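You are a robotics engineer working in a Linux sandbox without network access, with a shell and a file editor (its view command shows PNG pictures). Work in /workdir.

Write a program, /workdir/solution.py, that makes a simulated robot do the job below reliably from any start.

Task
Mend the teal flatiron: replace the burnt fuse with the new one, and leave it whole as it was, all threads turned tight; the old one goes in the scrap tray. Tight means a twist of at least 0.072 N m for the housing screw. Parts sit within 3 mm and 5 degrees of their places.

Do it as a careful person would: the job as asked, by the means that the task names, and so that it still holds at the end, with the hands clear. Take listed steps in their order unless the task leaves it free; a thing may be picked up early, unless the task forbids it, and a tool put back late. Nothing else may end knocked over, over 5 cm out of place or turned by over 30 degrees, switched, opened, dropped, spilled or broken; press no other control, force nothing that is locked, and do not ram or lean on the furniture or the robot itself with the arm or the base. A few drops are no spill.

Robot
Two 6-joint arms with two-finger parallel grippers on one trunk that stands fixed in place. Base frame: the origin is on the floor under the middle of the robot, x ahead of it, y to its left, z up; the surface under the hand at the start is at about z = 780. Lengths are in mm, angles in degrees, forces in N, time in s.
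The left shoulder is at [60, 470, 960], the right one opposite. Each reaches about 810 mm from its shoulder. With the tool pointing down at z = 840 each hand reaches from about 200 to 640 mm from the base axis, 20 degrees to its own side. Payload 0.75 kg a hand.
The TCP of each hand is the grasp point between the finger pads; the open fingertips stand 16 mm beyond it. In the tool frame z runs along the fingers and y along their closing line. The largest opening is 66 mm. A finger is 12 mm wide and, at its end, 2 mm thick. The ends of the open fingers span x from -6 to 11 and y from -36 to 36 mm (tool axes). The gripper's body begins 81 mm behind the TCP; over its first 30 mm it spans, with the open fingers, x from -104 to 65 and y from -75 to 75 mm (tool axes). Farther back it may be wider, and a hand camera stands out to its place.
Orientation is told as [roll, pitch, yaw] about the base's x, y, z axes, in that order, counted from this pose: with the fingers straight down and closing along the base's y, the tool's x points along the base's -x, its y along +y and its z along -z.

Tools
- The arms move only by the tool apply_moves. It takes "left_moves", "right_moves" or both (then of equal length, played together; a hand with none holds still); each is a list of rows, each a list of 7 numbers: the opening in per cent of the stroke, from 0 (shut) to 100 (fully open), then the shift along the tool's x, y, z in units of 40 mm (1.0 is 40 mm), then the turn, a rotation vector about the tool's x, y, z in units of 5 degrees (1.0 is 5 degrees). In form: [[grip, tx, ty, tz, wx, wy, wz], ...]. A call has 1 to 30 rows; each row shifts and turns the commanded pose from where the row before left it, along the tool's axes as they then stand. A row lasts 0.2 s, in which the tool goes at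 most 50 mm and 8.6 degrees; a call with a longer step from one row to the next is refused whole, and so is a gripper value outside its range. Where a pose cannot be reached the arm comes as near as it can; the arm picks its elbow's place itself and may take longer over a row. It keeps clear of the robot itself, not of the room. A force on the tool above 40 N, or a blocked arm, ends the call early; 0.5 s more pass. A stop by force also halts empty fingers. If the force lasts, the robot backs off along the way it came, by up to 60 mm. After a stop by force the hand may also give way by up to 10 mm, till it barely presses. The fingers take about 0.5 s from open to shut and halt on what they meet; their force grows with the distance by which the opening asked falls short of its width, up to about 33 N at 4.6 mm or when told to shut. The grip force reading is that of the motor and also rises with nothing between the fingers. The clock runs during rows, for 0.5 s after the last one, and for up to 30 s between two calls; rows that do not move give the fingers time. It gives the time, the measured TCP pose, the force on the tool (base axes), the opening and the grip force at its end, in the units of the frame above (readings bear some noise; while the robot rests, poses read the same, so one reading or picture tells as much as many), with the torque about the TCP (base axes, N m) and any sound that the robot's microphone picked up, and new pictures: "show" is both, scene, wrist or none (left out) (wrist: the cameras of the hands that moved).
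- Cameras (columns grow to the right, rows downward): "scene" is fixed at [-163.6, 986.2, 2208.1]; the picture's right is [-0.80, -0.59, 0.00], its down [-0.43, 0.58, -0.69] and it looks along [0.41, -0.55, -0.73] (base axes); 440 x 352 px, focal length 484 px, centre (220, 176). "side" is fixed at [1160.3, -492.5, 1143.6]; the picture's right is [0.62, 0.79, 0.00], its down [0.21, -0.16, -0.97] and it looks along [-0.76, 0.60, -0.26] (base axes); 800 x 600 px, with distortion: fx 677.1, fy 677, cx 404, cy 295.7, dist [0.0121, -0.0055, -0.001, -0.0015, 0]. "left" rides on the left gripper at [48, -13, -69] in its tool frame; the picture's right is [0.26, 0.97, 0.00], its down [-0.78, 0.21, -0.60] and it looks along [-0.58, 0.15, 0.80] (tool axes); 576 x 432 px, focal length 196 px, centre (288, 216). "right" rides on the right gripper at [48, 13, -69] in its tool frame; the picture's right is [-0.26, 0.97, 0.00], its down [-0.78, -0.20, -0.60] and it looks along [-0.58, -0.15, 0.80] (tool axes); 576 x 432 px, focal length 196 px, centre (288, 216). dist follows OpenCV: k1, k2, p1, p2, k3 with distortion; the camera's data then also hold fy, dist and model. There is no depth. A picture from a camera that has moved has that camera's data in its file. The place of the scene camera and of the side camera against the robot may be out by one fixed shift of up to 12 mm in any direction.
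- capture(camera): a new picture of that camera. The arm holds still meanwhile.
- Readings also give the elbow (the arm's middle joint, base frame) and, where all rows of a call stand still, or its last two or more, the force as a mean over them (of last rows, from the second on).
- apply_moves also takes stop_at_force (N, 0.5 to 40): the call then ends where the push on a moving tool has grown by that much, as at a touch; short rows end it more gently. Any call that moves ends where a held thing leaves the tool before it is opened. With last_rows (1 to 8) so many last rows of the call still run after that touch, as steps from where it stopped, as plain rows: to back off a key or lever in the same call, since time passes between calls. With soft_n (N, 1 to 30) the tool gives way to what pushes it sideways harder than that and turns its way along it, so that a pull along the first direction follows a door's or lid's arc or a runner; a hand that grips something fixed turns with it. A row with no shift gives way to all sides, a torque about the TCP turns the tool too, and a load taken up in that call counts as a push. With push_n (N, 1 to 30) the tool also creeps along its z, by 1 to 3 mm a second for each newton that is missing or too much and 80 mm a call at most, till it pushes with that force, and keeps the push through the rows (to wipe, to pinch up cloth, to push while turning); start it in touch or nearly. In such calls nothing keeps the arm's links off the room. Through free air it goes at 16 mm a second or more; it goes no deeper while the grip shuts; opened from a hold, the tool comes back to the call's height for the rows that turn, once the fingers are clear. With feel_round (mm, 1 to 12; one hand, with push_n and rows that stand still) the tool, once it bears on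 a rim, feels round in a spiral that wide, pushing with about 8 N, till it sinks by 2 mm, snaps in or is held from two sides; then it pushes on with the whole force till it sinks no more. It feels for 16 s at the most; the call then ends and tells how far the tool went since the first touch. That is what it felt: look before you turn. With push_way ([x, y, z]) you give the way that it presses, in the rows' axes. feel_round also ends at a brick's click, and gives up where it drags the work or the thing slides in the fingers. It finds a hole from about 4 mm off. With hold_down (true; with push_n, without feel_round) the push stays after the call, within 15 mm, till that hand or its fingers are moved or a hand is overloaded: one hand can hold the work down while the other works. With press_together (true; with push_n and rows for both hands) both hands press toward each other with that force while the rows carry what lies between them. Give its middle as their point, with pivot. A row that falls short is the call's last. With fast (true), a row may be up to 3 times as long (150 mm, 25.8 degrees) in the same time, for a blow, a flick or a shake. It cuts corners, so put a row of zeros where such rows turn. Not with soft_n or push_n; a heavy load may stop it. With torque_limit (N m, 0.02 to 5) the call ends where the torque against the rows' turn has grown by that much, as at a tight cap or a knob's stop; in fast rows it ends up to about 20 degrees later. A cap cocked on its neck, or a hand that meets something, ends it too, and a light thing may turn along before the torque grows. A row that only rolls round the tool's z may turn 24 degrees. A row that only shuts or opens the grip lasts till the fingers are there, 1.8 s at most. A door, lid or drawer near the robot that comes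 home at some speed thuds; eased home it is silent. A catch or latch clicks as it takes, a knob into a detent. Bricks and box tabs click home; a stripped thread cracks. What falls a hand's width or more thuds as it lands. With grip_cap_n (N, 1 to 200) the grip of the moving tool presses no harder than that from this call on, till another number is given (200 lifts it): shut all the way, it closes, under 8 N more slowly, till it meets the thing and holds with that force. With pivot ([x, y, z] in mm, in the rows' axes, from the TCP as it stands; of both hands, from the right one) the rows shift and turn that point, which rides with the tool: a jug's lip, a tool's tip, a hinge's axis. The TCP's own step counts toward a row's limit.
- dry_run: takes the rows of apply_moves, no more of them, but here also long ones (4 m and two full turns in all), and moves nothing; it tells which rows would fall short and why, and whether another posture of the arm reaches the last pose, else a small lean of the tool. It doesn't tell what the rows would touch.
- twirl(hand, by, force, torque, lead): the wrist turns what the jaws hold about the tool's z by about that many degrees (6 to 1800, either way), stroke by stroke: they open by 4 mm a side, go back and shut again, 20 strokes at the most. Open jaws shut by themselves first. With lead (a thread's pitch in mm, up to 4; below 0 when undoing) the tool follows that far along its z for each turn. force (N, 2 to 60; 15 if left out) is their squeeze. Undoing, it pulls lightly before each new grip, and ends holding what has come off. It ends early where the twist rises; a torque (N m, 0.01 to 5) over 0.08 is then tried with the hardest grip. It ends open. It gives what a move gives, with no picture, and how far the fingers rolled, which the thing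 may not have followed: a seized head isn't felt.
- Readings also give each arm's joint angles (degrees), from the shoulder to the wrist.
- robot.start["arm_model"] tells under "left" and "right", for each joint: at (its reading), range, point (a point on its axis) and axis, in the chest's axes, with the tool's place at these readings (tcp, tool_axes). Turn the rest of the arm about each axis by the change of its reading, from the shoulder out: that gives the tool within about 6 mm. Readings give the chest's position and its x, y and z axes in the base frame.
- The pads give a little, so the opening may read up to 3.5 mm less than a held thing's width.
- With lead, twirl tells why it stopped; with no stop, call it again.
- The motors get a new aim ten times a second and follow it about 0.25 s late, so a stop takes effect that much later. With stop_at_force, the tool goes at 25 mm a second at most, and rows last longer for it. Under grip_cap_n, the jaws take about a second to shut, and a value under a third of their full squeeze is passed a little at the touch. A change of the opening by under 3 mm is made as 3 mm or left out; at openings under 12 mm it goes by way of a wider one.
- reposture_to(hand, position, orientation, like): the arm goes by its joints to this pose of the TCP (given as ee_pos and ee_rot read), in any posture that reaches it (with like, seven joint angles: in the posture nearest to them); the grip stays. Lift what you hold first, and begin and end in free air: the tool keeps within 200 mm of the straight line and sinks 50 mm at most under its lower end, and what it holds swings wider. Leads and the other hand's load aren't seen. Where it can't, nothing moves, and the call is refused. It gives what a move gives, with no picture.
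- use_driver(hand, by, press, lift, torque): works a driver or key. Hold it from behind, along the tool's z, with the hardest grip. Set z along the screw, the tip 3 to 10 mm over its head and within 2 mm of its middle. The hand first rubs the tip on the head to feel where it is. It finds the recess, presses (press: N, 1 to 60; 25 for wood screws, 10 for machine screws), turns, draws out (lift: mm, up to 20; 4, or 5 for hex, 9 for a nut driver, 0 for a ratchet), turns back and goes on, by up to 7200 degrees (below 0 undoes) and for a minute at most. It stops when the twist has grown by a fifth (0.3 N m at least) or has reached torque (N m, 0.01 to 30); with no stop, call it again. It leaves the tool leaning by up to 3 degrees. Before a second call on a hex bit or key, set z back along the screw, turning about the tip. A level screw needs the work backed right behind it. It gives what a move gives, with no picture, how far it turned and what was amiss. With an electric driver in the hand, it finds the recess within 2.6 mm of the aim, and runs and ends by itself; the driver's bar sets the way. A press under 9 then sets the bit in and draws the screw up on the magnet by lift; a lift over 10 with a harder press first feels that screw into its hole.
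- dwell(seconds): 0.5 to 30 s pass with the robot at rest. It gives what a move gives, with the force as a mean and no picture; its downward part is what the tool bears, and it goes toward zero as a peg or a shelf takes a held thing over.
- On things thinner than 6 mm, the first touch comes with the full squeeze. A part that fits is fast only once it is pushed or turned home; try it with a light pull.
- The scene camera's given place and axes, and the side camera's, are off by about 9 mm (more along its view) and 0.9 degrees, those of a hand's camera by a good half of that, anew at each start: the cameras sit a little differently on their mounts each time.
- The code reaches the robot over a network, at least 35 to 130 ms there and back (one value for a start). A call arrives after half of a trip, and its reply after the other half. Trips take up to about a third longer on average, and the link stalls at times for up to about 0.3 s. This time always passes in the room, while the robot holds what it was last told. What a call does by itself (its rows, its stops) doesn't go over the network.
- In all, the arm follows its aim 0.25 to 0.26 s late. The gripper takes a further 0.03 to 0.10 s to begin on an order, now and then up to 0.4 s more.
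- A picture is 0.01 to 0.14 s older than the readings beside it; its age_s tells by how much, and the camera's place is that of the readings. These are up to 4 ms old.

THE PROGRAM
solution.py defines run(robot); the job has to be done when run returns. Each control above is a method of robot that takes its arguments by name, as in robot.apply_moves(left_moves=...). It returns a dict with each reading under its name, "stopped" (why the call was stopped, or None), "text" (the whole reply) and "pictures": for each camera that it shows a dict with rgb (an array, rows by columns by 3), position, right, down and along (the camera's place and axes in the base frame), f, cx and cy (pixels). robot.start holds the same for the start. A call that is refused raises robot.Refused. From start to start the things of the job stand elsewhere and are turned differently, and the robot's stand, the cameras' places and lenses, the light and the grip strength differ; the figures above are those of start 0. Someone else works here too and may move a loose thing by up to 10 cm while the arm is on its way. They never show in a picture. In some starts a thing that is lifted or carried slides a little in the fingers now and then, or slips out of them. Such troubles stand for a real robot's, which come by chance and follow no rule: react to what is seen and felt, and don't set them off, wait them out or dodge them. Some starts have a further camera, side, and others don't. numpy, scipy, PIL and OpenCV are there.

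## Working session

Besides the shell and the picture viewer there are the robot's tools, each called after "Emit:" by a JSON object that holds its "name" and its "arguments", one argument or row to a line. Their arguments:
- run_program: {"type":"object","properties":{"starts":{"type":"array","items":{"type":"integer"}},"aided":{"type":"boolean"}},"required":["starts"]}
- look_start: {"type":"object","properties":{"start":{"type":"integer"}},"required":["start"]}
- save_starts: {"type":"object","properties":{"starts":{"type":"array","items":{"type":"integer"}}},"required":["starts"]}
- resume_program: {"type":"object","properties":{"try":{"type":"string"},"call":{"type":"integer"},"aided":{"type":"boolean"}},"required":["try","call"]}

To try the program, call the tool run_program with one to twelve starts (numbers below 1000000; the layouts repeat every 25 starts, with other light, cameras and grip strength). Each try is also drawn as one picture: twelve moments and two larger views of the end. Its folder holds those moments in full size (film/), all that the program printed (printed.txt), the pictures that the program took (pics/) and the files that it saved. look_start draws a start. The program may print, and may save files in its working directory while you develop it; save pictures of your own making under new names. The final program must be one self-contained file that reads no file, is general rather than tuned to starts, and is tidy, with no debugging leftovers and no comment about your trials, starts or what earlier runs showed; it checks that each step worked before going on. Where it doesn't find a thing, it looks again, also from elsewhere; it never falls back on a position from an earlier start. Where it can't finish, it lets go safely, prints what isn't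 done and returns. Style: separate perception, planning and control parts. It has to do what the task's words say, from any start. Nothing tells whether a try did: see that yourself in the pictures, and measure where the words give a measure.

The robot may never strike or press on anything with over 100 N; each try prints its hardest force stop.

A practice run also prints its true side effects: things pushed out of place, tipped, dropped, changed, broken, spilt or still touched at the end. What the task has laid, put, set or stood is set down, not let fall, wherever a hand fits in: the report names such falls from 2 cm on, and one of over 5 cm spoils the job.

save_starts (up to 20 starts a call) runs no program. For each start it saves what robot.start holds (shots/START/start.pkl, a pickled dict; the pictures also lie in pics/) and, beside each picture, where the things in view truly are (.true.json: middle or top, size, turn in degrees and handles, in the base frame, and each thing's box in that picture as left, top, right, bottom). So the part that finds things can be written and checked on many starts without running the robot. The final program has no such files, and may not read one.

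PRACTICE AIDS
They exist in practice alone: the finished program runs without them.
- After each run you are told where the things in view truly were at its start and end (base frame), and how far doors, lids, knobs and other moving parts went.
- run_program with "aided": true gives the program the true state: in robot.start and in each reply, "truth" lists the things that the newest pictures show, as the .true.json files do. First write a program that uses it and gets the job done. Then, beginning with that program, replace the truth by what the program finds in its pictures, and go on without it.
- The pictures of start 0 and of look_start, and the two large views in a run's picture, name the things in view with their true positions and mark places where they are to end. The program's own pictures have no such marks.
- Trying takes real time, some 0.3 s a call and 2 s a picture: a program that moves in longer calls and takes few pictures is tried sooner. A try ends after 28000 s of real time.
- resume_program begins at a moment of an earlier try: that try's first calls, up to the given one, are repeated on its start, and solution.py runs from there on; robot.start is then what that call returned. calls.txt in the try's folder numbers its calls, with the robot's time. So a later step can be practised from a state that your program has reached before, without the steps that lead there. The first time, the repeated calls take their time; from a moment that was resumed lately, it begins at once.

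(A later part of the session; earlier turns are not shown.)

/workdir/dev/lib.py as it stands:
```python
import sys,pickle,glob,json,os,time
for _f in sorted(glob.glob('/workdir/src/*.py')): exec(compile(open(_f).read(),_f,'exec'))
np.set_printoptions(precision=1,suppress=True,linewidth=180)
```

```bash
cd /workdir && cat src/e_arm.py dev/trace.py dev/build.sh
```

```text
class Mishap(Exception):
    """A step did not work out. It may at another try, after a new look."""


class Stuck(Exception):
    """The job cannot go on."""


class Arm:
    """One arm, moved in true poses, with the joints' friction made up for."""

    LEADS = np.array([[0.12, -0.2, 0.1, 0.1, 0.25, 0.15], [-0.14, -0.4, -0.7, -0.15, -0.4, -0.2]])
    JUMP = np.array([0.04, 0.1, 0.15, 0.12, 0.12, 0.15])
    SHOULDER_LOAD = -2.1
    STRAIGHTEST = 4.0
    STROKE = 66.0

    def __init__(self, robot, side):
        self.robot, self.side = robot, side
        start = robot.start
        self.chain = Chain(start["arm_model"][side], np.array(start["chest position"]).round())
        self.sounds = ""
        self.take(start)
        self.picture = start["pictures"][side]
        axes = np.array([self.picture["right"], self.picture["down"], self.picture["along"]]).T
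        camera = frame(self.picture["position"], Rotation.from_matrix(axes).as_matrix())
        self.calibration = Calibration(self.chain, inverse(self.read_pose) @ camera)
        self.doubt = 25.0
        self.gains = np.ones(3)
        self.command = self.q.copy()
        self.opening = min(self.gap, self.STROKE)

    def take(self, reply):
        """Keeps the readings of a reply."""
        self.reply = reply
        self.read_pose = pose_of_reading(reply[self.side + "_ee_pos"], reply[self.side + "_ee_rot"])
        q = self.chain.joints_of(reply[self.side + "_joint angles"])
        pose, jacobian = self.chain.forward(q, True)
        weights = np.array([0.4, 0.4, 0.4, 1, 1, 1])
        system = np.vstack([jacobian * weights[:, None], np.eye(6)])
        self.q = q + np.linalg.lstsq(system, np.r_[offset(pose, self.read_pose) * weights, np.zeros(6)], rcond=None)[0]
        self.force = np.array(reply.get(self.side + "_mean force", reply[self.side + "_force"]))
        self.gap = reply[self.side + "_finger_gap"]
        self.sounds += "".join(line for line in reply["text"].splitlines() if "heard" in line)

    @property
    def pose(self):
        return self.calibration.tool(self.q)

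    def view(self):
        self.picture = self.robot.capture(camera=self.side)["pictures"][self.side]
        view = View(self.picture, self.calibration, self.q.copy(), self.gap)
        view.develop(self.gains)
        return view

    def lead(self, q, direction):
        """How far each command has to run ahead of its joint to move it in the given direction."""
        lead = np.where(direction > 0, self.LEADS[0], self.LEADS[1])
        if direction[1] < 0:
            lead[1] += self.SHOULDER_LOAD * np.hypot(*(self.chain.forward(q)[:2, 3] - self.chain.shoulder[:2])) / 500
        return lead

    def resync(self):
        """Makes the robot's commanded pose the one kept here, with no joint pulling."""
        self.command = self.q + (self.lead(self.q, -np.ones(6)) + self.LEADS[0]) / 2
        pose = self.chain.forward(self.command)
        angles = Rotation.from_matrix(pose[:3, :3] @ TOOL_DOWN).as_euler("xyz", degrees=True)
        try:
            self.take(self.robot.reposture_to(hand=self.side, position=pose[:3, 3].tolist(),
                                              orientation=angles.tolist(), like=self.reply[self.side + "_joint angles"]))
        except self.robot.Refused:
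            self.command = self.q.copy()

    def send(self, rows, **options):
        """Sends rows of opening (mm), shift (mm) and turn (degrees). Returns why the robot stopped early, or None."""
        rows = (np.array(rows, float) / np.r_[self.STROKE / 100, 40, 40, 40, 5, 5, 5]).round(7).tolist()
        for first in range(0, len(rows), 30):
            self.take(self.robot.apply_moves(**{self.side + "_moves": rows[first:first + 30]}, **options))
            if self.reply["stopped"]:
                self.command = self.q.copy()
                return self.reply["stopped"]
        return None

    def play(self, commands, rest=1, **options):
        """Sends joint commands, one a row, and some rows at rest."""
        poses = [self.chain.forward(self.command)]
        for command in commands:
            self.command = command.copy()
            self.command[2] = max(command[2], self.chain.crank + self.STRAIGHTEST)
            last, pose = poses[-1], self.chain.forward(self.command)
            gap = offset(last, pose)
            pieces = int(max(np.linalg.norm(gap[:3]) / 48, np.linalg.norm(gap[3:]) / 8.4)) + 1
            poses += [blend(last, pose, (i + 1) / pieces) for i in range(pieces)]
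        steps = [inverse(a) @ b for a, b in zip(poses, poses[1:])] + [np.eye(4)] * rest
        return self.send([np.r_[self.opening, step[:3, 3], turn_of(step)] for step in steps], **options)

    def follow(self, path):
        """Moves through joint angles, one set a row."""
        commands, lead, turned_at = [], self.command - self.q, self.q.copy()
        for q in path:
            moving = np.abs(q - turned_at) > 0.06
            lead = np.where(moving, self.lead(q, q - turned_at), lead)
            turned_at = np.where(moving, q, turned_at)
            commands.append(q + lead)
        return self.play(commands)

    def line(self, target, step=20.0):
        """Moves straight to a pose, by so many mm a row."""
        start = self.pose
        gap = offset(start, target)
        count = int(max(np.linalg.norm(gap[:3]) / step, np.linalg.norm(gap[3:]) / 7.0)) + 1
        return self.follow([self.calibration.joints(blend(start, target, (i + 1) / count)) for i in range(count)])

    def nudge(self, target, tolerance=(0.5, 0.5, 1.0)):
        """One correction toward a pose, by those joints that help more than their stick-slip harms."""
        scale = 1 / np.r_[tolerance, 0.9, 0.9, 0.6]
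        error = offset(self.pose, target) * scale
        jacobian = self.chain.forward(self.q, True)[1] * scale[:, None]
        best = None
        for used in itertools.product((True, False), repeat=6):
            used = np.array(used)
            change = np.zeros(6)
            change[used] = np.linalg.lstsq(jacobian[:, used], error, rcond=None)[0]
            cost = np.sum((jacobian @ change - error) ** 2) + np.sum((jacobian[:, used] * self.JUMP[used]) ** 2) * 0.5
            if used.any() and (best is None or cost < best[0]):
                best = cost, change, used
        _, change, used = best
        wanted = self.q + change + self.lead(self.q, change) - np.sign(change) * self.JUMP
        further = self.command + change * 0.8
        command = np.where(change > 0, np.maximum(wanted, further), np.minimum(wanted, further))
        return self.play([np.where(used, command, self.command)])

    def settle(self, target, tolerance=(0.5, 0.5, 1.5), tries=6):
        """Corrects the pose until the readings show it within the tolerance (mm along x, y, z)."""
        for _ in range(tries):
            if (np.abs(offset(self.pose, target)) < np.r_[tolerance, 0.9, 0.9, 0.6]).all() or self.force[2] > 12:
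                break
            self.nudge(target, tolerance)

    def shift(self, way, rest=1):
        """Moves the command by a vector, without a look at where the tool is."""
        change = np.linalg.solve(self.chain.forward(self.q, True)[1], np.r_[way, 0, 0, 0])
        return self.play([self.command + change], rest)

    def roll(self, angle, **options):
        return self.play([self.command + (0, 0, 0, 0, 0, angle)], **options)

    def relax(self):
        """Puts the command where friction holds every joint still."""
        self.play([self.q + (self.lead(self.q, -np.ones(6)) + self.LEADS[0]) / 2], rest=0)

    def sink(self, target, beyond=0.0, step=3.0, bearing=5.0, free=None):
        """Goes down to a pose, or beyond it, in short steps and well centred, until the hand bears on something.

        Returns the height over the pose at which it ends, and whether it bears.
        """
        forces = []
        for _ in range(60):
            height = self.pose[2, 3] - target[2, 3]
            if free is not None and height < 3 and self.force[2] > free + bearing:
                return height, True
            if height < 0.7 - beyond:
                break
            stopped = self.nudge(raised(target, max(height - step, -beyond)))
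            forces.append(self.force[2])
            if stopped or forces[-1] > (min(np.median(forces[:3]), 2.0) if free is None else free + 2) + bearing:
                return self.pose[2, 3] - target[2, 3], True
        return self.pose[2, 3] - target[2, 3], False

    def grip(self, opening, rest=2):
        self.opening = opening
        return self.play([], rest)

    def press(self, force):
        """Pushes straight down for a moment. The command is not known after that, until a resync."""
        self.send([np.r_[self.opening, np.zeros(6)]] * 8, push_n=force, push_way=(-self.pose[2, :3]).tolist())
        self.command = self.q.copy()

    def strokes(self, count, angle, opening, **options):
        """Opens, rolls back, shuts and rolls on by an angle, so many times; ends shut."""
        def rows(grip, roll):
            pieces = max(2, int(np.ceil(abs(roll) / 23)))
            return [[grip, 0, 0, 0, 0, 0, share] for share in [0] + [roll / pieces] * pieces + [0]]
        self.opening = 0.0
        return self.send((rows(opening, -angle) + rows(0, angle)) * count, **options)


# ---- development trace (not part of the final program) ----
import re, pickle, builtins, time, traceback, os, copy
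np.set_printoptions(precision=1, suppress=True, linewidth=220)
_logf = open('log.txt', 'w'); _D = [0]; _J = [None]; _N = [0]; _CALLS = [0]; _T = [0.0]
def log(*a): builtins.print('%6.1f %4d' % (_T[0], _CALLS[0]), ' ' * _D[0] + ' '.join(str(x) for x in a), file=_logf, flush=True)
def _p(pose):
    return '%s y%.1f t%.1f' % (pose[:3, 3], heading(pose), np.degrees(np.arccos(min(abs(pose[2, 2]), 1))))
def _s(a):
    if isinstance(a, Arm): return a.side
    if isinstance(a, Part): return a.name
    if isinstance(a, Thing): return 'iron' if SOLEPLATE in a.shapes else 'tray' if TRAY in a.shapes else 'thing'
    if isinstance(a, Grip): return 'grip(%s lean %s w %s hd %.0f)' % (a.arm.side, a.lean, a.hold.width, heading(a.pose))
    if isinstance(a, Move): return 'move(%s -> %s)' % (_s(a.grip), _p(a.pose))
    if isinstance(a, Stance): return 'stance(%s %s lean %s to %s sw %s)' % (a.arm.side, *a[1:])
    if isinstance(a, View): return 'v%d' % getattr(a, 'n', -1)
    if isinstance(a, np.ndarray) and a.shape == (4, 4): return _p(a)
    if isinstance(a, (list, tuple)): return '[' + ','.join(_s(x) for x in a[:4]) + ('..' if len(a) > 4 else '') + ']'
    if isinstance(a, (float, np.floating)): return '%.2f' % a
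    return str(a)
def _wrap(cls, name, after=None, before=True):
    f = getattr(cls, name, None)
    if f is None: return
    def g(self, *a, **k):
        if before: log('>' + name, *map(_s, a))
        _D[0] += 1; t = time.process_time()
        try: r = f(self, *a, **k)
        finally: _D[0] -= 1
        if after:
            x = after(self, a, r); t = time.process_time() - t
            log('<' + name, x, '(cpu %.1f)' % t if t > 1.5 else '')
        return r
    setattr(cls, name, g)
def _arm(A, T=None):
    o = A.reply
    return '%s %s F%s tz %.3f gap %.1f' % (A.pose[:3, 3], '' if T is None else 'e%s' % offset(T, A.pose), A.force, np.dot(o[A.side + '_ft_torque'], A.pose[:3, 2]), A.gap)
_take = Arm.take
def _take2(self, reply):
    _take(self, reply); _T[0] = reply['time_s']
    x = [l for l in reply['text'].splitlines() if 'heard' in l]
    if x or reply['stopped']: log('!!', x, (reply['stopped'] or '')[:160], 'F', self.force)
Arm.take = _take2
_CENTRES = {'skirt': (0, 0, 26), 'tank': (-15, 0, 42.5), 'housing': (-1, 0, 82), 'heel rest': (-117, 0, 64), 'soleplate': (-15, 0, 30), 'new fuse': (-72, 0, 19.5), 'burnt fuse': (-72, 0, 19.5)}
class _Counted:
    def __init__(self, robot): self._r = robot; self.start = robot.start; self.Refused = robot.Refused; self.last = None
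    def __getattr__(self, n):
        f = getattr(self._r, n)
        def g(*a, **k):
            _CALLS[0] += 1; r = f(*a, **k); self.last = r; return r
        return g
_view = Arm.view
VIEWS = []
def _shapes(thing): return [next((n for n, v in globals().items() if v is s), None) or next('HEADS.' + e for e, v in HEADS.items() if v is s) for s in thing.shapes]
def _view2(self):
    v = _view(self); v.n = _N[0]; _N[0] += 1
    truth = self.robot.last.get('truth') or []; J = _J[0]
    d = dict(side=self.side, q=self.q.copy(), gap=self.gap, values=self.calibration.values.copy(), mount=self.calibration.mount, gains=self.gains.copy(), truth=truth,
             pic={k: x for k, x in self.picture.items() if k != 'rgb'}, iron=(_shapes(J.iron), J.iron.pose.copy()), board=J.bench.board.pose.copy(),
             loose=[(t.name, _shapes(t), t.pose.copy()) for t in J.bench.loose], held=J.held and J.held.name, t=_T[0], call=_CALLS[0])
    VIEWS.append(d); pickle.dump((self.robot.start['arm_model'], VIEWS), open('views.pkl', 'wb'))
    if _SAVE_PICS: cv2.imwrite('v%03d.png' % v.n, self.picture['rgb'][..., ::-1])
    out = []
    for t in truth:
        key = next((k for k in ('soleplate', 'screw', 'needle') if k in t['name'] and 'driver' not in t['name']), None) or next((p.name for p in J.bench.loose if p.name in t['name']), None)
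        if key and 'centre' in t and _LAST.get((key, round(t['centre'][1] / 60))) != (t['centre'], t.get('yaw'), t.get('tilt')):
            _LAST[key, round(t['centre'][1] / 60)] = (t['centre'], t.get('yaw'), t.get('tilt')); out.append('%s %s y%s t%s' % (key, [round(x) for x in t['centre']], t.get('yaw'), t.get('tilt')))
    log('VIEW', v.n, self.side, '| '.join(out))
    return v
_LAST = {}; _SAVE_PICS = False
Arm.view = _view2
_Sighting = Bench.sighting
def _sighting(self, thing, views, spread, pose=None, **o):
    s = _Sighting(self, thing, views, spread, pose, **o); ref = thing.pose if pose is None else pose
    if not _QUIET[0]: log('sight', _s(thing), 'q%.2f n%d' % (s.quality, s.count), 'd', np.r_[apply(s.pose, thing.middle) - apply(ref, thing.middle), offset(ref, s.pose)[3:]], 'sd', s.doubt)
    return s
Bench.sighting = _sighting; _QUIET = [0]
_seek = Bench.seek
def _seek2(self, thing, *a, **k):
    _QUIET[0] += 1
    try: r = _seek(self, thing, *a, **k)
    finally: _QUIET[0] -= 1
    log('seek', _s(thing), r, *( (thing.place, 'y%.1f' % heading(thing.pose)) if r else ())); return r
Bench.seek = _seek2
for _n in 'search pick set_down release insert stand_over turn_screw lost close_on bring'.split(): _wrap(Job, _n)
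_wrap(Job, 'travel', lambda s, a, r: _s(a[0]) + ' ' + _arm(a[0], a[1]), False)
_wrap(Job, 'locate', lambda s, a, r: '%s %s %s' % (_s(a[0]), a[0].place, _p(a[0].pose)), False)
_wrap(Job, 'calibrate', lambda s, a, r: '%s %s iron %s board %s' % (a[0].side, a[0].calibration.values, _p(s.iron.pose), _p(s.bench.board.pose)))
_wrap(Job, 'ready', lambda s, a, r: _arm(a[0].arm, stance_pose(a[0], s.iron.pose, 0, a[1])), False)
for _n in ('stands_out', 'resists'): _wrap(Job, _n, lambda s, a, r: '%s %s turned %.2f' % (a[1:], r, s.turned[a[0].end]), False)
_wrap(Job, 'pick', lambda s, a, r: _arm(a[1].arm), False)
_wrap(Job, 'back_off', lambda s, a, r: _arm(a[0]), False)
for _n in ('parking', 'carry', 'stance'): _wrap(Planner, _n, lambda s, a, r: _s(r), False)
_wrap(Arm, 'settle', lambda s, a, r: _arm(s, a[0]), False)
_wrap(Arm, 'sink', lambda s, a, r: _s(r) + ' ' + _arm(s, a[0]), False)
for _n in ('grip', 'press', 'strokes', 'shift'): _wrap(Arm, _n, lambda s, a, r: _s(a) + ' ' + _arm(s), False)
_cand = candidates
def candidates(*a, **k):
    r = _cand(*a, **k)
    if not _QUIET[0]: log('cands', ['%.2f %s' % (s, apply(p, a[1].middle)[:2].round()) for s, p in r])
    return r
MOVES = []; _play = Arm.play
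def _play2(self, commands, rest=1, **o):
    q0, c0 = self.q.copy(), self.command.copy(); r = _play(self, commands, rest, **o)
    MOVES.append((_CALLS[0], self.side, q0, c0, len(commands), self.q.copy(), self.command.copy(), self.force.copy(), _AIM[0])); _AIM[0] = None
    if len(MOVES) % 20 == 0: pickle.dump(MOVES, open('moves.pkl', 'wb'))
    return r
Arm.play = _play2; _nudge = Arm.nudge; _AIM = [None]
def _nudge2(self, target, *a, **k):
    _AIM[0] = self.calibration.joints(target); return _nudge(self, target, *a, **k)
Arm.nudge = _nudge2
for _c in (Mishap, Stuck):
    def _init(self, *a): Exception.__init__(self, *a); log('**', type(self).__name__, *a)
    _c.__init__ = _init
_steps = Job.steps
class _Done(BaseException): pass
def _steps2(self):
    def one(name, f):
        def g():
            if _UNTIL and _UNTIL in name: raise _Done()
            log('==', name, 'wall %.0f' % (time.time() - _W)); return f()
        return name, g
    return [one(*s) for s in _steps(self)]
Job.steps = _steps2; _UNTIL = None
def run(robot):
    global _W
    _W = time.time()
    job = _J[0] = Job(_Counted(robot))
    m = re.search(r'start(\d+)', os.getcwd()); job.n = int(m.group(1)) if m else int(sum(robot.start['left_ee_pos']) * 10); log('cwd', os.getcwd(), job.n)
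    if job.n % 2: Planner.STANCES = (0, 12, 16, 18, 20, 23, 27, 31, 35)
    try: job.run()
    except _Done: pass
    except Exception: log(traceback.format_exc()); print(traceback.format_exc()[-500:])
    log('== end wall %.0f' % (time.time() - _W))
#!/bin/bash
# build.sh [extra dev files...]: solution.py = src/*.py + extras
cd /workdir; cat src/*.py "$@" > solution.py; python3 -m py_compile solution.py && wc -l solution.py
```

```bash
cd /workdir && sed -n 1,330p src/f_job.py
```

```text
class Job:
    """The steps of the repair."""

    TRIES = 5
    THREAD, STROKE_OPENING = 6.3, 13.5

    def __init__(self, robot):
        self.arms = [Arm(robot, side) for side in ("left", "right")]
        self.parts = iron_parts()
        whole = [SOLEPLATE, BURNT_FUSE, SKIRT, TANK, HOUSING, *HEADS.values(), NEEDLE, HEEL]
        self.bench = Bench(Thing(whole, frame((430, 60, 790)), "iron"))
        self.iron, self.tray = self.bench.iron, Thing([TRAY], np.eye(4), "scrap tray")
        self.planner = Planner(self.bench, self.arms)
        self.at_work = list(self.arms)
        self.held = self.grip = None
        self.turned = dict.fromkeys(SCREWS, 0.0)

    def steps(self):
        heel, housing, tank, skirt, old, new, needle = self.parts.values()
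        return [
            ("find the iron, the new fuse and the scrap tray", self.survey),
            ("take the heel rest off", lambda: self.take_off(heel, [housing, tank, skirt])),
            ("undo the rear screw", lambda: self.undo("rear")),
            ("undo the nose screw", lambda: self.undo("nose")),
            ("free the needle", lambda: self.free_needle(needle)),
            ("take the housing off", lambda: self.take_off(housing, [tank, skirt])),
            ("take the tank off", lambda: self.take_off(tank, [skirt])),
            ("take the skirt off", lambda: self.take_off(skirt, [])),
            ("put the burnt fuse in the scrap tray", lambda: self.scrap(old)),
            ("fit the new fuse", lambda: self.put_on(new)),
            ("put the skirt on", lambda: self.put_on(skirt)),
            ("put the tank on", lambda: self.put_on(tank)),
            ("put the housing on", lambda: self.put_on(housing)),
            ("turn the nose screw tight", lambda: self.do_up("nose")),
            ("turn the rear screw tight", lambda: self.do_up("rear")),
            ("push the needle home", lambda: self.seat_needle(needle)),
            ("put the heel rest on", lambda: self.put_on(heel))]

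    def run(self):
        steps = self.steps()
        try:
            while steps:
                self.attempt(steps[0][1])
                steps.pop(0)
        except (Stuck, self.arms[0].robot.Refused) as trouble:
            print("Stopped:", trouble)
            print("Not done:", "; ".join(name for name, _ in steps))
        try:
            self.let_go()
            self.use(None)
        except (Mishap, Stuck) as trouble:
            print("The hands are not at rest:", trouble)

    def attempt(self, step):
        for tries_left in range(self.TRIES)[::-1]:
            try:
                self.let_go()
                return step()
            except Mishap as mishap:
                if not tries_left:
                    raise Stuck(mishap)

    # Moving

    def use(self, arm):
        """Sends every other arm to rest."""
        for other in [other for other in self.at_work if other is not arm]:
            self.travel(other, rest_pose(other))
            self.at_work.remove(other)
        if arm and arm not in self.at_work:
            self.at_work.append(arm)

    def travel(self, arm, goal):
        carrying = self.held and self.grip.arm is arm
        path = self.planner.route(arm, goal, *((self.held, self.grip.pose) if carrying else ()))
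        if path is None:
            raise Mishap("no clear way for the %s hand" % arm.side)
        self.check(arm, arm.follow(path))

    def check(self, arm, stopped=None):
        """Makes sure that a move went through and that what is carried is still there."""
        if self.held and self.grip.arm is arm:
            self.held.pose = arm.pose @ inverse(self.grip.pose)
            if arm.gap < self.grip.hold.width - 4:
                self.lost()
        if stopped:
            arm.resync()
            raise Mishap(stopped)

    def lost(self):
        part, arm = self.held, self.grip.arm
        self.held = None
        part.pose = self.bench.laid(part, part.place, heading(part.pose))
        arm.resync()
        raise Mishap("the %s slipped from the fingers" % part.name)

    def back_off(self, arm, height=45):
        self.check(arm, arm.line(within_reach(arm, raised(arm.pose, height)), 12))

    # Looking

    def look(self, arm, pose=None):
        if pose is not None:
            self.use(arm)
            self.travel(arm, pose)
        view = arm.view()
        arm.gains = arm.gains * view.balance(self.bench.board, self.bench.others())
        self.bench.map.update(view, self.bench.others())
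        return view

    def overviews(self, points):
        """Views from above of one point after another."""
        for point, turned in points:
            for arm in self.planner.nearest_first(point):
                pose = self.planner.overview(arm, point, turned=turned)
                if pose is not None:
                    arm.opening = arm.STROKE
                    yield self.look(arm, pose)
                    break

    def search(self, thing, near, spread=70.0):
        """Looks for a thing round a place, and then farther and farther from it."""
        def wanted(places):
            return 1 / (1 + (np.linalg.norm(places - near, axis=1) / spread) ** 4)

        for arm, pose, point in itertools.islice(self.planner.lookouts(wanted, 170, self.at_work), 12):
            arm.opening = arm.STROKE
            view = self.look(arm, pose)
            guess = thing.at(self.bench.laid(thing, point, 0))
            found = candidates([view], guess, self.bench.board, self.bench.others(thing), 170, thing.headings)
            for score, pose in found[:2]:
                if score > max(0.35, 0.8 * found[0][0]) and self.inspect(thing, pose):
                    return
        raise Stuck("the %s is nowhere to be seen" % thing.name)

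    def inspect(self, thing, pose):
        """Looks from close by whether a thing lies about at a pose."""
        known, thing.pose = thing.pose, pose
        for arm, pose in self.planner.close_ups(thing, self.at_work)[:1]:
            if self.bench.seek(thing, [self.look(arm, pose)], 25, thing.headings):
                return True
        thing.pose = known
        return False

    def locate(self, thing, arm, tool, opening):
        """Looks at a thing from over the pose at which the hand is to work on it."""
        before, arm.opening = thing.pose, opening
        pose = self.planner.vantage(arm, thing, tool, opening)
        if pose is None:
            raise Mishap("no place to look from")
        view = self.look(arm, pose)
        if not (self.bench.confirm(thing, [view]) or self.bench.seek(thing, [view], 40, range(-24, 25, 8))):
            self.search(thing, thing.place)
            raise Mishap("the %s was not where it had been" % thing.name)
        if np.linalg.norm(thing.place - apply(before, thing.middle)) > 9 or abs(offset(before, thing.pose)[5]) > 7:
            raise Mishap("the %s has moved" % thing.name)

    def survey(self):
        for arm in self.arms:
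            arm.resync()
        self.find_iron()
        views = [view for arm in self.at_work + [arm for arm in self.arms if arm not in self.at_work]
                 for view in self.calibrate(arm)]
        self.bench.map.bare[:] = False
        for view in views:
            self.bench.map.update(view, [self.iron])
        self.bench.loose = []
        for thing in (self.tray, self.parts["new fuse"]):
            self.search(thing, apply(self.bench.board.pose, (-200, -50, 0)), 170)
            self.bench.loose.append(thing)

    def find_iron(self):
        for x, y in ((430, 90), (430, -90), (450, 300), (450, -300), (560, 120), (560, -120), (300, 0)):
            point = np.array([x, y, 800.0])
            arm = self.planner.nearest_first(point)[0]
            self.use(arm)
            self.iron.pose = self.bench.board.pose = frame((x, y, 790))
            for radius in (220, 70):
                pose = within_reach(arm, aimed(point, 270, 22, bearing(arm, point)))
                self.check(arm, arm.line(pose, 30))
                if not self.bench.seek(self.iron, [arm.view()], radius, spread=Bench.UNSURE):
                    break
                point = self.iron.place * (1, 1, 0) + (0, 0, 800)
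                self.iron.pose = self.bench.laid(self.iron, point, heading(self.iron.pose))
            else:
                self.bench.board.pose = self.iron.pose
                return
        raise Stuck("the iron is nowhere to be seen")

    def calibrate(self, arm):
        """Learns an arm's errors from views of the iron, the board and its own fingers."""
        first = not any(other.calibration.values.any() for other in self.arms)
        board, iron, views, found = self.bench.board, self.iron, [], []
        free = (15, 15, 8, 0.01, 0.01, 4) if first else (0.01,) * 6
        for k, pose in enumerate(self.planner.calibration_poses(arm, 8)):
            arm.opening = (66.0, 36.0, 66.0, 16.0)[k % 4]
            view, known = self.look(arm, pose), iron.pose
            if self.bench.seek(iron, [view], 50, (-6, 0, 6), Bench.UNSURE):
                views.append(view)
                found += self.bench.sighting(iron, [view], Bench.UNSURE, reaches=(3, 2)).outlines
                iron.pose = known
                calibrate(arm.calibration, [found], [], [iron], [free], 30)
                calibrate(arm.calibration, [found], [], [iron], [free], 3)
                board.pose = iron.pose if first else board.pose
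        if len(views) < 5:
            raise Mishap("too few views of the iron")
        for reach, finger_reach in ((8, 14), (6, 10), (4, 6), (3, 4), (2, 3), (2, 2)):
            outlines = [[Outline(view, thing, [other] + view.fingers).search(reach) for view in views]
                        for thing, other in ((iron, board), (board, iron))]
            fingers = [(Outline(view, view.fingers[k], [view.fingers[1 - k]]).search(finger_reach), k)
                       for view in views for k in (0, 1)]
            calibrate(arm.calibration, outlines, fingers, [iron, board], [free, free], 0.5 * finger_reach)
            if first:
                board.pose = raised(board.pose, iron.pose[2, 3] - board.pose[2, 3])
        if self.bench.sighting(iron, views, (0.01,) * 6, reaches=(2,)).quality < 0.6:
            raise Mishap("the views of the iron do not agree")
        arm.doubt = 0.0
        return views

    # Taking and putting

    def pick(self, part, grip):
        """Grips a part where it lies or sits and lifts it clear."""
        arm, seated = grip.arm, part not in self.bench.loose
        self.close_on(self.iron if seated else part, grip)
        way = self.planner.way_out(part) if seated else self.planner.LIFT
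        if seated:
            part.pose = self.iron.pose
            self.iron.shapes = [shape for shape in self.iron.shapes if shape not in part.shapes]
            self.bench.loose.append(part)
        self.held, self.grip = part, grip
        start = arm.pose
        for shift in way:
            self.check(arm, arm.line(shifted(start, shift), 4 if seated else 8))

    def close_on(self, thing, grip):
        arm, hold = grip.arm, grip.hold
        self.locate(thing, arm, thing.pose @ grip.pose, hold.opening)
        self.check(arm, arm.line(raised(thing.pose @ grip.pose, 30)))
        self.check(arm, arm.line(raised(thing.pose @ grip.pose, 18), 6))
        self.recheck(arm, thing)
        tool = thing.pose @ grip.pose
        arm.settle(raised(tool, 18), (0.7, 0.7, 3))
        height, _ = arm.sink(tool, step=6)
        if height < 2.5:
            arm.settle(tool, (0.5, 0.5, 1.2), 4)
            arm.grip(0, 3)
            if abs(arm.gap - hold.width) < 2.5:
                return
            arm.grip(hold.opening)
        self.back_off(arm)
        raise Mishap("the fingers did not get hold")

    def weigh_up(self):
        """Measures how the held part lies in the fingers. Returns the view."""
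        part, grip = self.held, self.grip
        self.check(grip.arm)
        view = self.look(grip.arm)
        closing = np.abs(grip.pose[:3, 1])
        spread = np.r_[3 - 2.3 * closing, 2 + 4 * closing]
        for scale, reaches in ((1, (8, 5, 3, 2)), (2.5, (20, 14, 9, 5, 3, 2))):
            seen = self.bench.sighting(part, [view], spread * scale, reaches=reaches, pivot=np.array(grip.hold.touch))
            if seen.quality > 0.5:
                part.pose = seen.pose
                self.grip = grip._replace(pose=inverse(seen.pose) @ view.tool)
                break
        return view

    def release(self):
        """Opens the fingers, draws the hand up and leaves the part where the hand had it."""
        part, grip, arm = self.held, self.grip, self.grip.arm
        self.check(arm)
        self.held = None
        arm.grip(grip.hold.opening, 3)
        arm.shift((0, 0, 12), 0)
        arm.resync()
        self.back_off(arm, 33)

    def set_down(self, pose):
        """Stands the held part at a pose on the board or in the tray."""
        part, arm = self.held, self.grip.arm
        self.travel(arm, within_reach(arm, raised(pose, 48) @ self.grip.pose))
        self.weigh_up()
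        tool = self.tool_for(pose)
        self.check(arm, arm.line(raised(tool, 16), 8))
        height, _ = arm.sink(tool, beyond=2.0, step=5, bearing=4)
        if height > 7:
            self.back_off(arm)
            raise Mishap("the spot for the %s is taken" % part.name)
        grip = self.grip
        self.release()
        part.pose = pose
        self.locate(part, arm, tool, grip.hold.opening)

    def tool_for(self, pose):
        """The tool's pose that brings the held part to a pose, or to its place if the arm cannot turn it so."""
        tool = pose @ self.grip.pose
        if reachable(self.grip.arm, raised(tool, 15), 604):
            return tool
        touch = np.array(self.grip.hold.touch)
        return pose @ frame(touch) @ frame(rotation=self.grip.rotation) @ frame(-apply(inverse(self.grip.pose), touch))

    def let_go(self):
        """Stands what the hand still holds on the nearest free spot."""
        if self.held:
            part, grip = self.held, self.grip
            self.back_off(grip.arm, 20)
            spots = self.planner.spots(part, self.bench.others(part))
            for pose in sorted(spots, key=lambda spot: np.linalg.norm(offset(part.pose, spot))):
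                if self.planner.can_hold(grip, part, pose, self.planner.LIFT, self.planner.obstacles(part)):
                    return self.set_down(pose)
            raise Stuck("no room to set the %s down" % part.name)

    def take_off(self, part, next_parts):
        if part in self.bench.loose:
            grip = self.any_grip(part)
            return self.locate(part, grip.arm, part.pose @ grip.pose, grip.hold.opening)
        later = [self.parts["burnt fuse"], self.parts["new fuse"]]
        move = self.planner.parking([part] + next_parts, later)
        if move:
            list(self.overviews([(apply(move.pose, part.middle), 0)]))
            move = self.planner.parking([part] + next_parts, later)
        if not move:
            list(self.overviews([(apply(self.bench.board.pose, (x, -60, 0)), 0) for x in (-250, 0, 250)]))
            raise Mishap("no room for the " + part.name)
        self.pick(part, move.grip)
        self.set_down(move.pose)
```

```bash
cd /workdir && sed -n 330,560p src/f_job.py
```

```text
    def any_grip(self, part):
        grips = self.planner.first_grips(part)
        if not grips:
            raise Stuck("the %s is out of reach" % part.name)
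        return grips[0]

    def bring(self, part, goals, way):
        """Gets a part into a grip that reaches one of its goals, by way of the board if need be."""
        for _ in range(3):
            move, direct = self.planner.carry(part, goals, way)
            if move is None:
                raise Mishap("no grip takes the %s to its place" % part.name)
            self.pick(part, move.grip)
            if direct:
                return move.pose
            self.set_down(move.pose)
        raise Mishap("the %s does not get within reach" % part.name)

    def scrap(self, fuse):
        for view in self.overviews([(self.tray.place, 0)]):
            if not self.bench.confirm(self.tray, [view], (8, 8, 0.7, 0.3, 0.3, 6)):
                self.search(self.tray, self.tray.place)
        floor = self.tray.pose[2, 3] + TRAY_FLOOR
        goals = [self.bench.laid(fuse, self.tray.place, heading(self.tray.pose) + yaw, floor) for yaw in range(0, 360, 30)]
        self.set_down(self.bring(fuse, goals, self.planner.LIFT))

    def put_on(self, part):
        way = self.planner.way_out(part)
        turned = inverse(self.iron.pose) @ self.bring(part, part.seats(self.iron.pose), way)
        arm = self.grip.arm
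        self.travel(arm, shifted(self.iron.pose @ turned, way[-1] + (0, 0, 6)) @ self.grip.pose)
        for aside in spiral(13):
            view = self.weigh_up()
            seen = self.bench.sighting(self.iron, [view], (1.5, 1.5, 0.5, 0.2, 0.2, 1))
            if seen.quality > 0.55 and seen.count > 60:
                self.iron.pose = seen.pose
            tool = self.tool_for(shifted(self.iron.pose @ turned, aside))
            if self.insert(part, tool):
                break
            self.check(arm, arm.line(raised(tool, part.mouth + 8), 5))
        else:
            raise Mishap("the %s does not go in" % part.name)
        opening = self.grip.hold.opening
        self.release()
        self.bench.loose.remove(part)
        self.iron.shapes += part.shapes
        self.locate(self.iron, arm, tool, opening)

    def insert(self, part, tool):
        """Lowers the held part into its seat. Returns whether it went home."""
        arm = self.grip.arm
        over = raised(tool, part.mouth + 5)
        self.check(arm, arm.line(over, 6))
        arm.settle(over, (0.4, 0.4, 2))
        arm.sounds = ""
        height, bears = arm.sink(tool, beyond=4.0, bearing=6)
        self.check(arm)
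        if height > 3.5 or not bears:
            return False
        for force in (part.snap, part.snap + 6) if part.snap else ():
            if "snap" not in arm.sounds:
                arm.press(force)
        if part.snap and "snap" not in arm.sounds:
            arm.shift((0, 0, 6))
            arm.resync()
            return False
        return True

    # The needle

    def free_needle(self, needle):
        grip = self.any_grip(needle)
        arm = grip.arm
        self.close_on(self.iron, grip)
        tool = arm.pose
        arm.line(raised(tool, 8), 2)
        arm.sink(raised(tool, 3))
        arm.grip(grip.hold.opening)
        self.back_off(arm)
        self.iron.shapes = [LOOSE_NEEDLE if shape is NEEDLE else shape for shape in self.iron.shapes]
        self.parts["housing"].shapes = [HOUSING, LOOSE_NEEDLE]

    def seat_needle(self, needle):
        self.iron.shapes = [NEEDLE if shape is LOOSE_NEEDLE else shape for shape in self.iron.shapes]
        grip = self.any_grip(needle)
        arm = grip.arm
        self.locate(self.iron, arm, self.iron.pose @ grip.pose, 20)
        top = apply(self.iron.pose, (NEEDLE_X, 0, NEEDLE.high[2]))
        tool = frame(top, (self.iron.pose @ grip.pose)[:3, :3]) @ frame((-PAD_X, 0, -TIP_Z))
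        arm.opening = 6.0
        self.check(arm, arm.line(raised(tool, 14), 10))
        arm.settle(raised(tool, 14), (0.8, 0.8, 3))
        arm.sounds = ""
        height, _ = arm.sink(tool, beyond=4.0)
        for force in (needle.snap, needle.snap + 6, needle.snap + 12):
            if height < 6 and "snap" not in arm.sounds:
                arm.press(force)
        arm.shift((0, 0, 15), 0)
        arm.resync()
        self.back_off(arm, 30)
        if "snap" not in arm.sounds:
            raise Mishap("the needle does not snap home")

    # The screws

    def stand_over(self, end):
        stance = self.planner.stance(end)
        if stance is None:
            raise Stuck("the %s screw is out of reach" % end)
        arm = stance.arm
        self.locate(self.iron, arm, stance_pose(stance, self.iron.pose, 0, 0), 22)
        for height in (24, 14):
            self.check(arm, arm.line(stance_pose(stance, self.iron.pose, height, 0), 12))
        self.recheck(arm, self.iron)
        return stance

    def recheck(self, arm, thing):
        if not self.bench.confirm(thing, [self.look(arm)], (2, 2, 1, 0.4, 0.4, 1.5)):
            self.back_off(arm, 25)
            raise Mishap("the %s is not where it was" % thing.name)

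    def astray(self, stance, roll):
        """Whether the fingers stand too far from a screw's middle for a good grip."""
        error = offset(stance.arm.pose, stance_pose(stance, self.iron.pose, 0, roll))
        return np.linalg.norm(error[:2]) > 1.7 or np.linalg.norm(error[3:]) > 2.5

    def ready(self, stance, roll, bearing):
        """Brings the open fingers round the screw's head and lets them bear on the deck."""
        arm, tool = stance.arm, stance_pose(stance, self.iron.pose, 0, roll)
        for _ in range(4):
            height = arm.pose[2, 3] - tool[2, 3]
            if height > 4 or self.astray(stance, roll):
                over = raised(tool, max(height, 4))
                self.check(arm, arm.line(over))
                arm.settle(over, (0.7, 0.7, 2.5), 4)
            height, bears = arm.sink(tool, beyond=6, step=2.5, bearing=bearing, free=0.0)
            if height > 3.3:
                break
            if bears and not self.astray(stance, roll):
                return
        self.back_off(arm, 25)
        raise Mishap("the fingers do not get round the %s screw" % stance.end)

    def turn_screw(self, stance, turns, swing, bearing):
        """Strokes until the fingers have made so many turns with the head between them; below zero undoes."""
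        arm, sense, misses = stance.arm, np.sign(turns), 0
        goal = self.turned[stance.end] + turns
        arm.roll(swing * sense - turn_of(inverse(stance_pose(stance, self.iron.pose, 0, 0)) @ arm.pose)[2], rest=0)
        while sense * (goal - self.turned[stance.end]) > 0:
            self.ready(stance, swing * sense, bearing)
            for _ in range(4):
                stopped = arm.strokes(3, 2 * swing * sense, self.STROKE_OPENING)
                if stopped or not 6 < arm.gap < 10:
                    misses += 1
                    break
                self.turned[stance.end] += sense * swing / 60
                if sense * (goal - self.turned[stance.end]) <= 0 or self.astray(stance, swing * sense):
                    break
            arm.grip(self.STROKE_OPENING, 1)
            if stopped:
                arm.resync()
            self.recheck(arm, self.iron)
            if misses > 6:
                self.back_off(arm, 25)
                raise Mishap("the fingers do not get the %s screw" % stance.end)

    def stands_out(self, stance, height):
        """Feels, from a touch on the deck, whether a screw's head reaches to a height over it."""
        arm = stance.arm
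        tool = stance_pose(stance, self.iron.pose, 0, 0)
        over = raised(tool, arm.pose[2, 3] - tool[2, 3] + height)
        self.check(arm, arm.line(over))
        arm.settle(over, (0.8, 0.8, 0.6))
        arm.grip(0, 3)
        there = arm.gap > 4
        arm.grip(self.STROKE_OPENING)
        return there

    def resists(self, stance, limit=0.02):
        """Whether the screw holds against a stroke."""
        arm = stance.arm
        arm.roll(-24)
        arm.grip(0, 3)
        stopped = arm.roll(24, torque_limit=limit)
        arm.grip(self.STROKE_OPENING)
        if stopped:
            arm.resync()
        return bool(stopped)

    def undo(self, end):
        stance = self.stand_over(end)
        self.iron.shapes = [shape for shape in self.iron.shapes if shape is not HEADS[end]]
        self.turn_screw(stance, -0.35, 12, 5)
        self.turn_screw(stance, min(-1.2 * self.THREAD - self.turned[end], -0.5), stance.swing, 3)
        out = self.stands_out(stance, 5.5)
        self.back_off(stance.arm, 25)
        if not out:
            self.turned[end] = -1.0
            raise Mishap("the %s screw has not come out" % end)
        self.turned[end] = -1.2 * self.THREAD

    def do_up(self, end):
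        stance = self.stand_over(end)
        self.turn_screw(stance, 1.0, stance.swing, 3)
        self.resists(stance)
        self.turn_screw(stance, max(0.3 - self.turned[end], 0.5), stance.swing, 3)
        self.turn_screw(stance, 0.55, 12, 5)
        self.resists(stance)
        self.turn_screw(stance, 0.15, 12, 5)
        self.resists(stance, 0.035)
        out = self.stands_out(stance, 4.5)
        self.back_off(stance.arm, 25)
        if out:
            self.turned[end] = -0.7 * self.THREAD
            raise Mishap("the %s screw has not gone in" % end)
        self.iron.shapes.append(HEADS[end])


def spiral(count):
    """Small shifts to try, the nearest first."""
    yield np.zeros(3)
    for k in range(count - 1):
        angle = 2.4 * k
        yield 0.75 * np.sqrt(k) * np.array([np.cos(angle), np.sin(angle), 0])


def run(robot):
    Job(robot).run()
```

```bash
cd /workdir && nproc && free -g | head -2 && cat dev/rv.py && grep -h "<pick" runs/055_start*/log.txt | cut -c1-140 && cat dev/plans.py dev/mk2.sh
```

```text
2
               total        used        free      shared  buff/cache   available
Mem:               3           0           3           0           0           3
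"""load the views of a run: V=load('054_start30'); V[k].bench is the belief just before that view"""
exec(open('/workdir/dev/lib.py').read())
sys.path.insert(0,'/workdir/dev')
def _shape(n): return HEADS[n[6:]] if n.startswith('HEADS.') else globals()[n]
class Views:
    def __init__(s,run):
        s.dir=glob.glob('/workdir/runs/'+run)[0] if not run.startswith('/') else run
        s.model,s.D=pickle.load(open(s.dir+'/views.pkl','rb'))
        s.files=[f for f in sorted(glob.glob(s.dir+'/pics/*.png'),key=lambda f:int(f.split('/')[-1].split('_')[0])) if not f.split('/')[-1].startswith('000')] or sorted(glob.glob(s.dir+'/v*.png'))
    def __len__(s): return len(s.D)
    def __getitem__(s,k):
        d=s.D[k]; c=Calibration(Chain(s.model[d['side']],np.array([0,0,960.])),d['mount']); c.values=d['values']
        raw=cv2.imread(s.files[k])[...,::-1].copy(); v=View(dict(d['pic'],rgb=raw),c,d['q'],d['gap']); v.develop(d['gains']); v.raw=raw; v.name='%s v%d'%(s.dir.split('start')[-1],k); v.d=d; v.truth=d['truth']
        B=v.bench=Bench(Thing([_shape(n) for n in d['iron'][0]],d['iron'][1],'iron')); B.board.pose=d['board']; B.loose=[Thing([_shape(n) for n in sh],p,nm) for nm,sh,p in d['loose']]
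        v.balance(B.board,B.others()); return v
    def true(s,k,name): return [t for t in s.D[k]['truth'] if name in t['name']]
load=Views
def draw(view,outlines=(),s=2,crop=None,gam=.8,label='',r=.8):
    im=cv2.resize(np.clip(view.rgb,0,255).astype(np.uint8),None,fx=s,fy=s,interpolation=cv2.INTER_CUBIC); im=(255*(im/255.)**gam).astype(np.uint8)
    for o,P in outlines:
        for a,w,e in zip(view.project(apply(P,o.points)),o.weights,o.misses(P)):
            if abs(a).max()<3000: cv2.circle(im,(int((a[0]*s-.5)*8),int((a[1]*s-.5)*8)),int(8*r),(0,255,0) if w>.3 and abs(e)<1.2 else (255,0,255),-1,cv2.LINE_AA,3)
    if crop is not None: im=im[int(crop[1]*s):int(crop[3]*s),int(crop[0]*s):int(crop[2]*s)].copy()
    cv2.putText(im,view.name+' '+label,(3,12),0,.45,(255,255,0),1,cv2.LINE_AA); return im
def show(v,thing=None,spread=Bench.LYING,**k):
    thing=thing or v.bench.iron; S=v.bench.sighting(thing,[v],spread)
    return draw(v,[(S.outlines[0],S.pose)],label='q%.2f n%d'%(S.quality,S.count),**k)
def around(v,p,w=60,h=45):
    u=np.clip(v.project(np.array(p,float)),(w,h),v.size-(w,h)).astype(int); return (u[0]-w,u[1]-h,u[0]+w,u[1]+h)
def sheet(ims,cols=2,out='/workdir/v/m.png'):
    h=max(i.shape[0] for i in ims); w=max(i.shape[1] for i in ims); ims=[np.pad(i,((0,h-i.shape[0]),(0,w-i.shape[1]),(0,0))) for i in ims]; ims+=[ims[0]*0]*(-len(ims)%cols)
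    cv2.imwrite(out,np.vstack([np.hstack(ims[i:i+cols]) for i in range(0,len(ims),cols)])[...,::-1])
 170.1   74 <pick [ 455.2 -121.4  946.5]  F[ 2.9  2.1 -1.2] tz -0.010 gap 13.3 
 170.3   71 <pick [ 404.1 -177.2  932.1]  F[  0.1   0.9 -13.1] tz 0.043 gap 14.8 
 197.3   75 <pick [ 357.3 -174.3  952.5]  F[ 2.6  1.3 -2. ] tz 0.019 gap 13.5 
 195.4   84 <pick [467.4 -60.8 951.1]  F[6.5 5.7 0.4] tz 0.020 gap 13.3 
 175.8   76 <pick [ 409.3 -122.5  951.7]  F[ 0.8  0.4 -3.2] tz -0.021 gap 13.4 
 159.8   69 <pick [503.8 -17.1 952.9]  F[-0.4 -1.6 -2.6] tz 0.004 gap 13.3 
 169.7   67 <pick [ 351.9 -124.   952.2]  F[-0.1  0.2 -3.4] tz 0.010 gap 13.4 
 198.6   80 <pick [415.  -22.1 952. ]  F[ 4.   5.3 -0.6] tz -0.001 gap 13.3 
 907.5  483 <pick [392.5  72.6 947.5]  F[  0.3  -1.4 -10. ] tz -0.056 gap 29.5 
 189.4   74 <pick [414.2 -82.9 950.2]  F[-0.6 -0.4 -3.3] tz 0.039 gap 13.4 
 155.1   68 <pick [458.9 -22.3 957. ]  F[ 4.4  5.9 -1.3] tz 0.021 gap 13.3 
 163.3   73 <pick [503.2  25.6 951.1]  F[-4.2  6.1 -1.3] tz 0.002 gap 13.3 
"""planner only: python3 dev/plans.py starts... -> v/plans.png"""
import sys,os
os.environ['OMP_NUM_THREADS']='1'; os.environ['OPENBLAS_NUM_THREADS']='1'
starts=[int(a) for a in sys.argv[1:]]; src=open('/workdir/dev/mock.py').read().split('M=Mock()')[0]; ims=[]
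for n in starts:
    sys.argv=['',str(n)]; exec(src); M=Mock(); J=_J[0]=Job(_Counted(M)); B=J.bench; Pn=J.planner; t0=time.time()
    J.iron.pose=B.board.pose=M.iron.copy(); J.tray.pose=M.tray.pose; heel,housing,tank,skirt,old,new,needle=J.parts.values(); new.pose=M.parts['new fuse'].pose
    B.loose=[J.tray,new]; B.map.bare[:]=True; B.map.bare[[0,-1]]=B.map.bare[:,[0,-1]]=True
    for t in [J.iron,*B.loose,*M.extra]: B.map.bare&=~B.map.covered(t,6)
    out=[]; seq=[heel,housing,tank,skirt]; G=lambda g:'%s%d%s'%(g.arm.side[0].upper(),g.lean,'s' if g.hold.width<12 else '')
    def off(part): part.pose=J.iron.pose; J.iron.shapes=[s for s in J.iron.shapes if s not in part.shapes]; B.loose.append(part)
    for k,part in enumerate(seq):
        if k==1:
            for e in SCREWS: s=Pn.stance(e); out.append(e+' '+(s and '%s l%d t%d s%.0f'%(s.arm.side[0].upper(),s.lean,s.toward,s.swing) or 'NONE'))
            g=Pn.first_grips(needle); out.append('needle '+(G(g[0]) if g else 'NONE'))
            J.iron.shapes=[LOOSE_NEEDLE if s is NEEDLE else s for s in J.iron.shapes if s not in HEADS.values()]; housing.shapes=[HOUSING,LOOSE_NEEDLE]
        m=Pn.parking(seq[k:],[old,new])
        if not m: out.append(part.name+' NONE'); break
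        out.append(part.name[:4]+' '+G(m.grip)); off(part); part.pose=m.pose
    else:
        floor=J.tray.pose[2,3]+TRAY_FLOOR
        for part,goals,way in((old,[B.laid(old,J.tray.place,heading(J.tray.pose)+y,floor) for y in range(0,360,30)],Pn.LIFT),(new,new.seats(J.iron.pose),Pn.way_out(new))):
            o=part.name
            for _ in range(3):
                m,direct=Pn.carry(part,goals,way)
                if not m: o+=' NONE'; break
                o+=' '+G(m.grip)
                if part not in B.loose: off(part)
                if not(direct and part is new): part.pose=m.pose
                if direct: break
            out.append(o)
    print(n,M.iron[:2,3].astype(int),' | '.join(out),'%.0fs'%(time.time()-t0),flush=True)
    im=np.full((150,300,3),255,np.uint8)
    for t in [B.board,*B.others(),*M.extra]:
        c=apply(inverse(M.iron)@t.pose,t.corners)[:,:2]; h=cv2.convexHull(np.int32(np.c_[150-c[:,0]/3,100+c[:,1]/3])); col=t.solids[0].colour[::-1]; cv2.fillPoly(im,[h],col)
    cv2.putText(im,'%d %s'%(n,M.iron[:2,3].astype(int)),(5,14),0,.45,(0,0,0)); ims.append(im)
ims+=[ims[0]*0]*(-len(ims)%4); cv2.imwrite('/workdir/v/plans%d.png'%starts[0],np.vstack([np.hstack(ims[i:i+4]) for i in range(0,len(ims),4)]))
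#!/bin/bash
# mock runs, two at a time; prints a digest
cd /workdir; printf '%s\n' "$@" | xargs -P2 -I{} sh -c 'timeout 900 python3 dev/mock.py {} > /tmp/m_$(echo {} | cut -d" " -f1) 2>&1'
for a in "$@"; do n=${a%% *}; echo "--- $a"; cut -c1-200 /tmp/m_$n | tail -8; grep -e '== end' -e '\*\*' -e 'MOCK [oesuj]' mock/$n/log.txt | cut -c1-230 | sed 's/np.float64//g;s/: True//g' | tail -${TAIL:-12}; done
```

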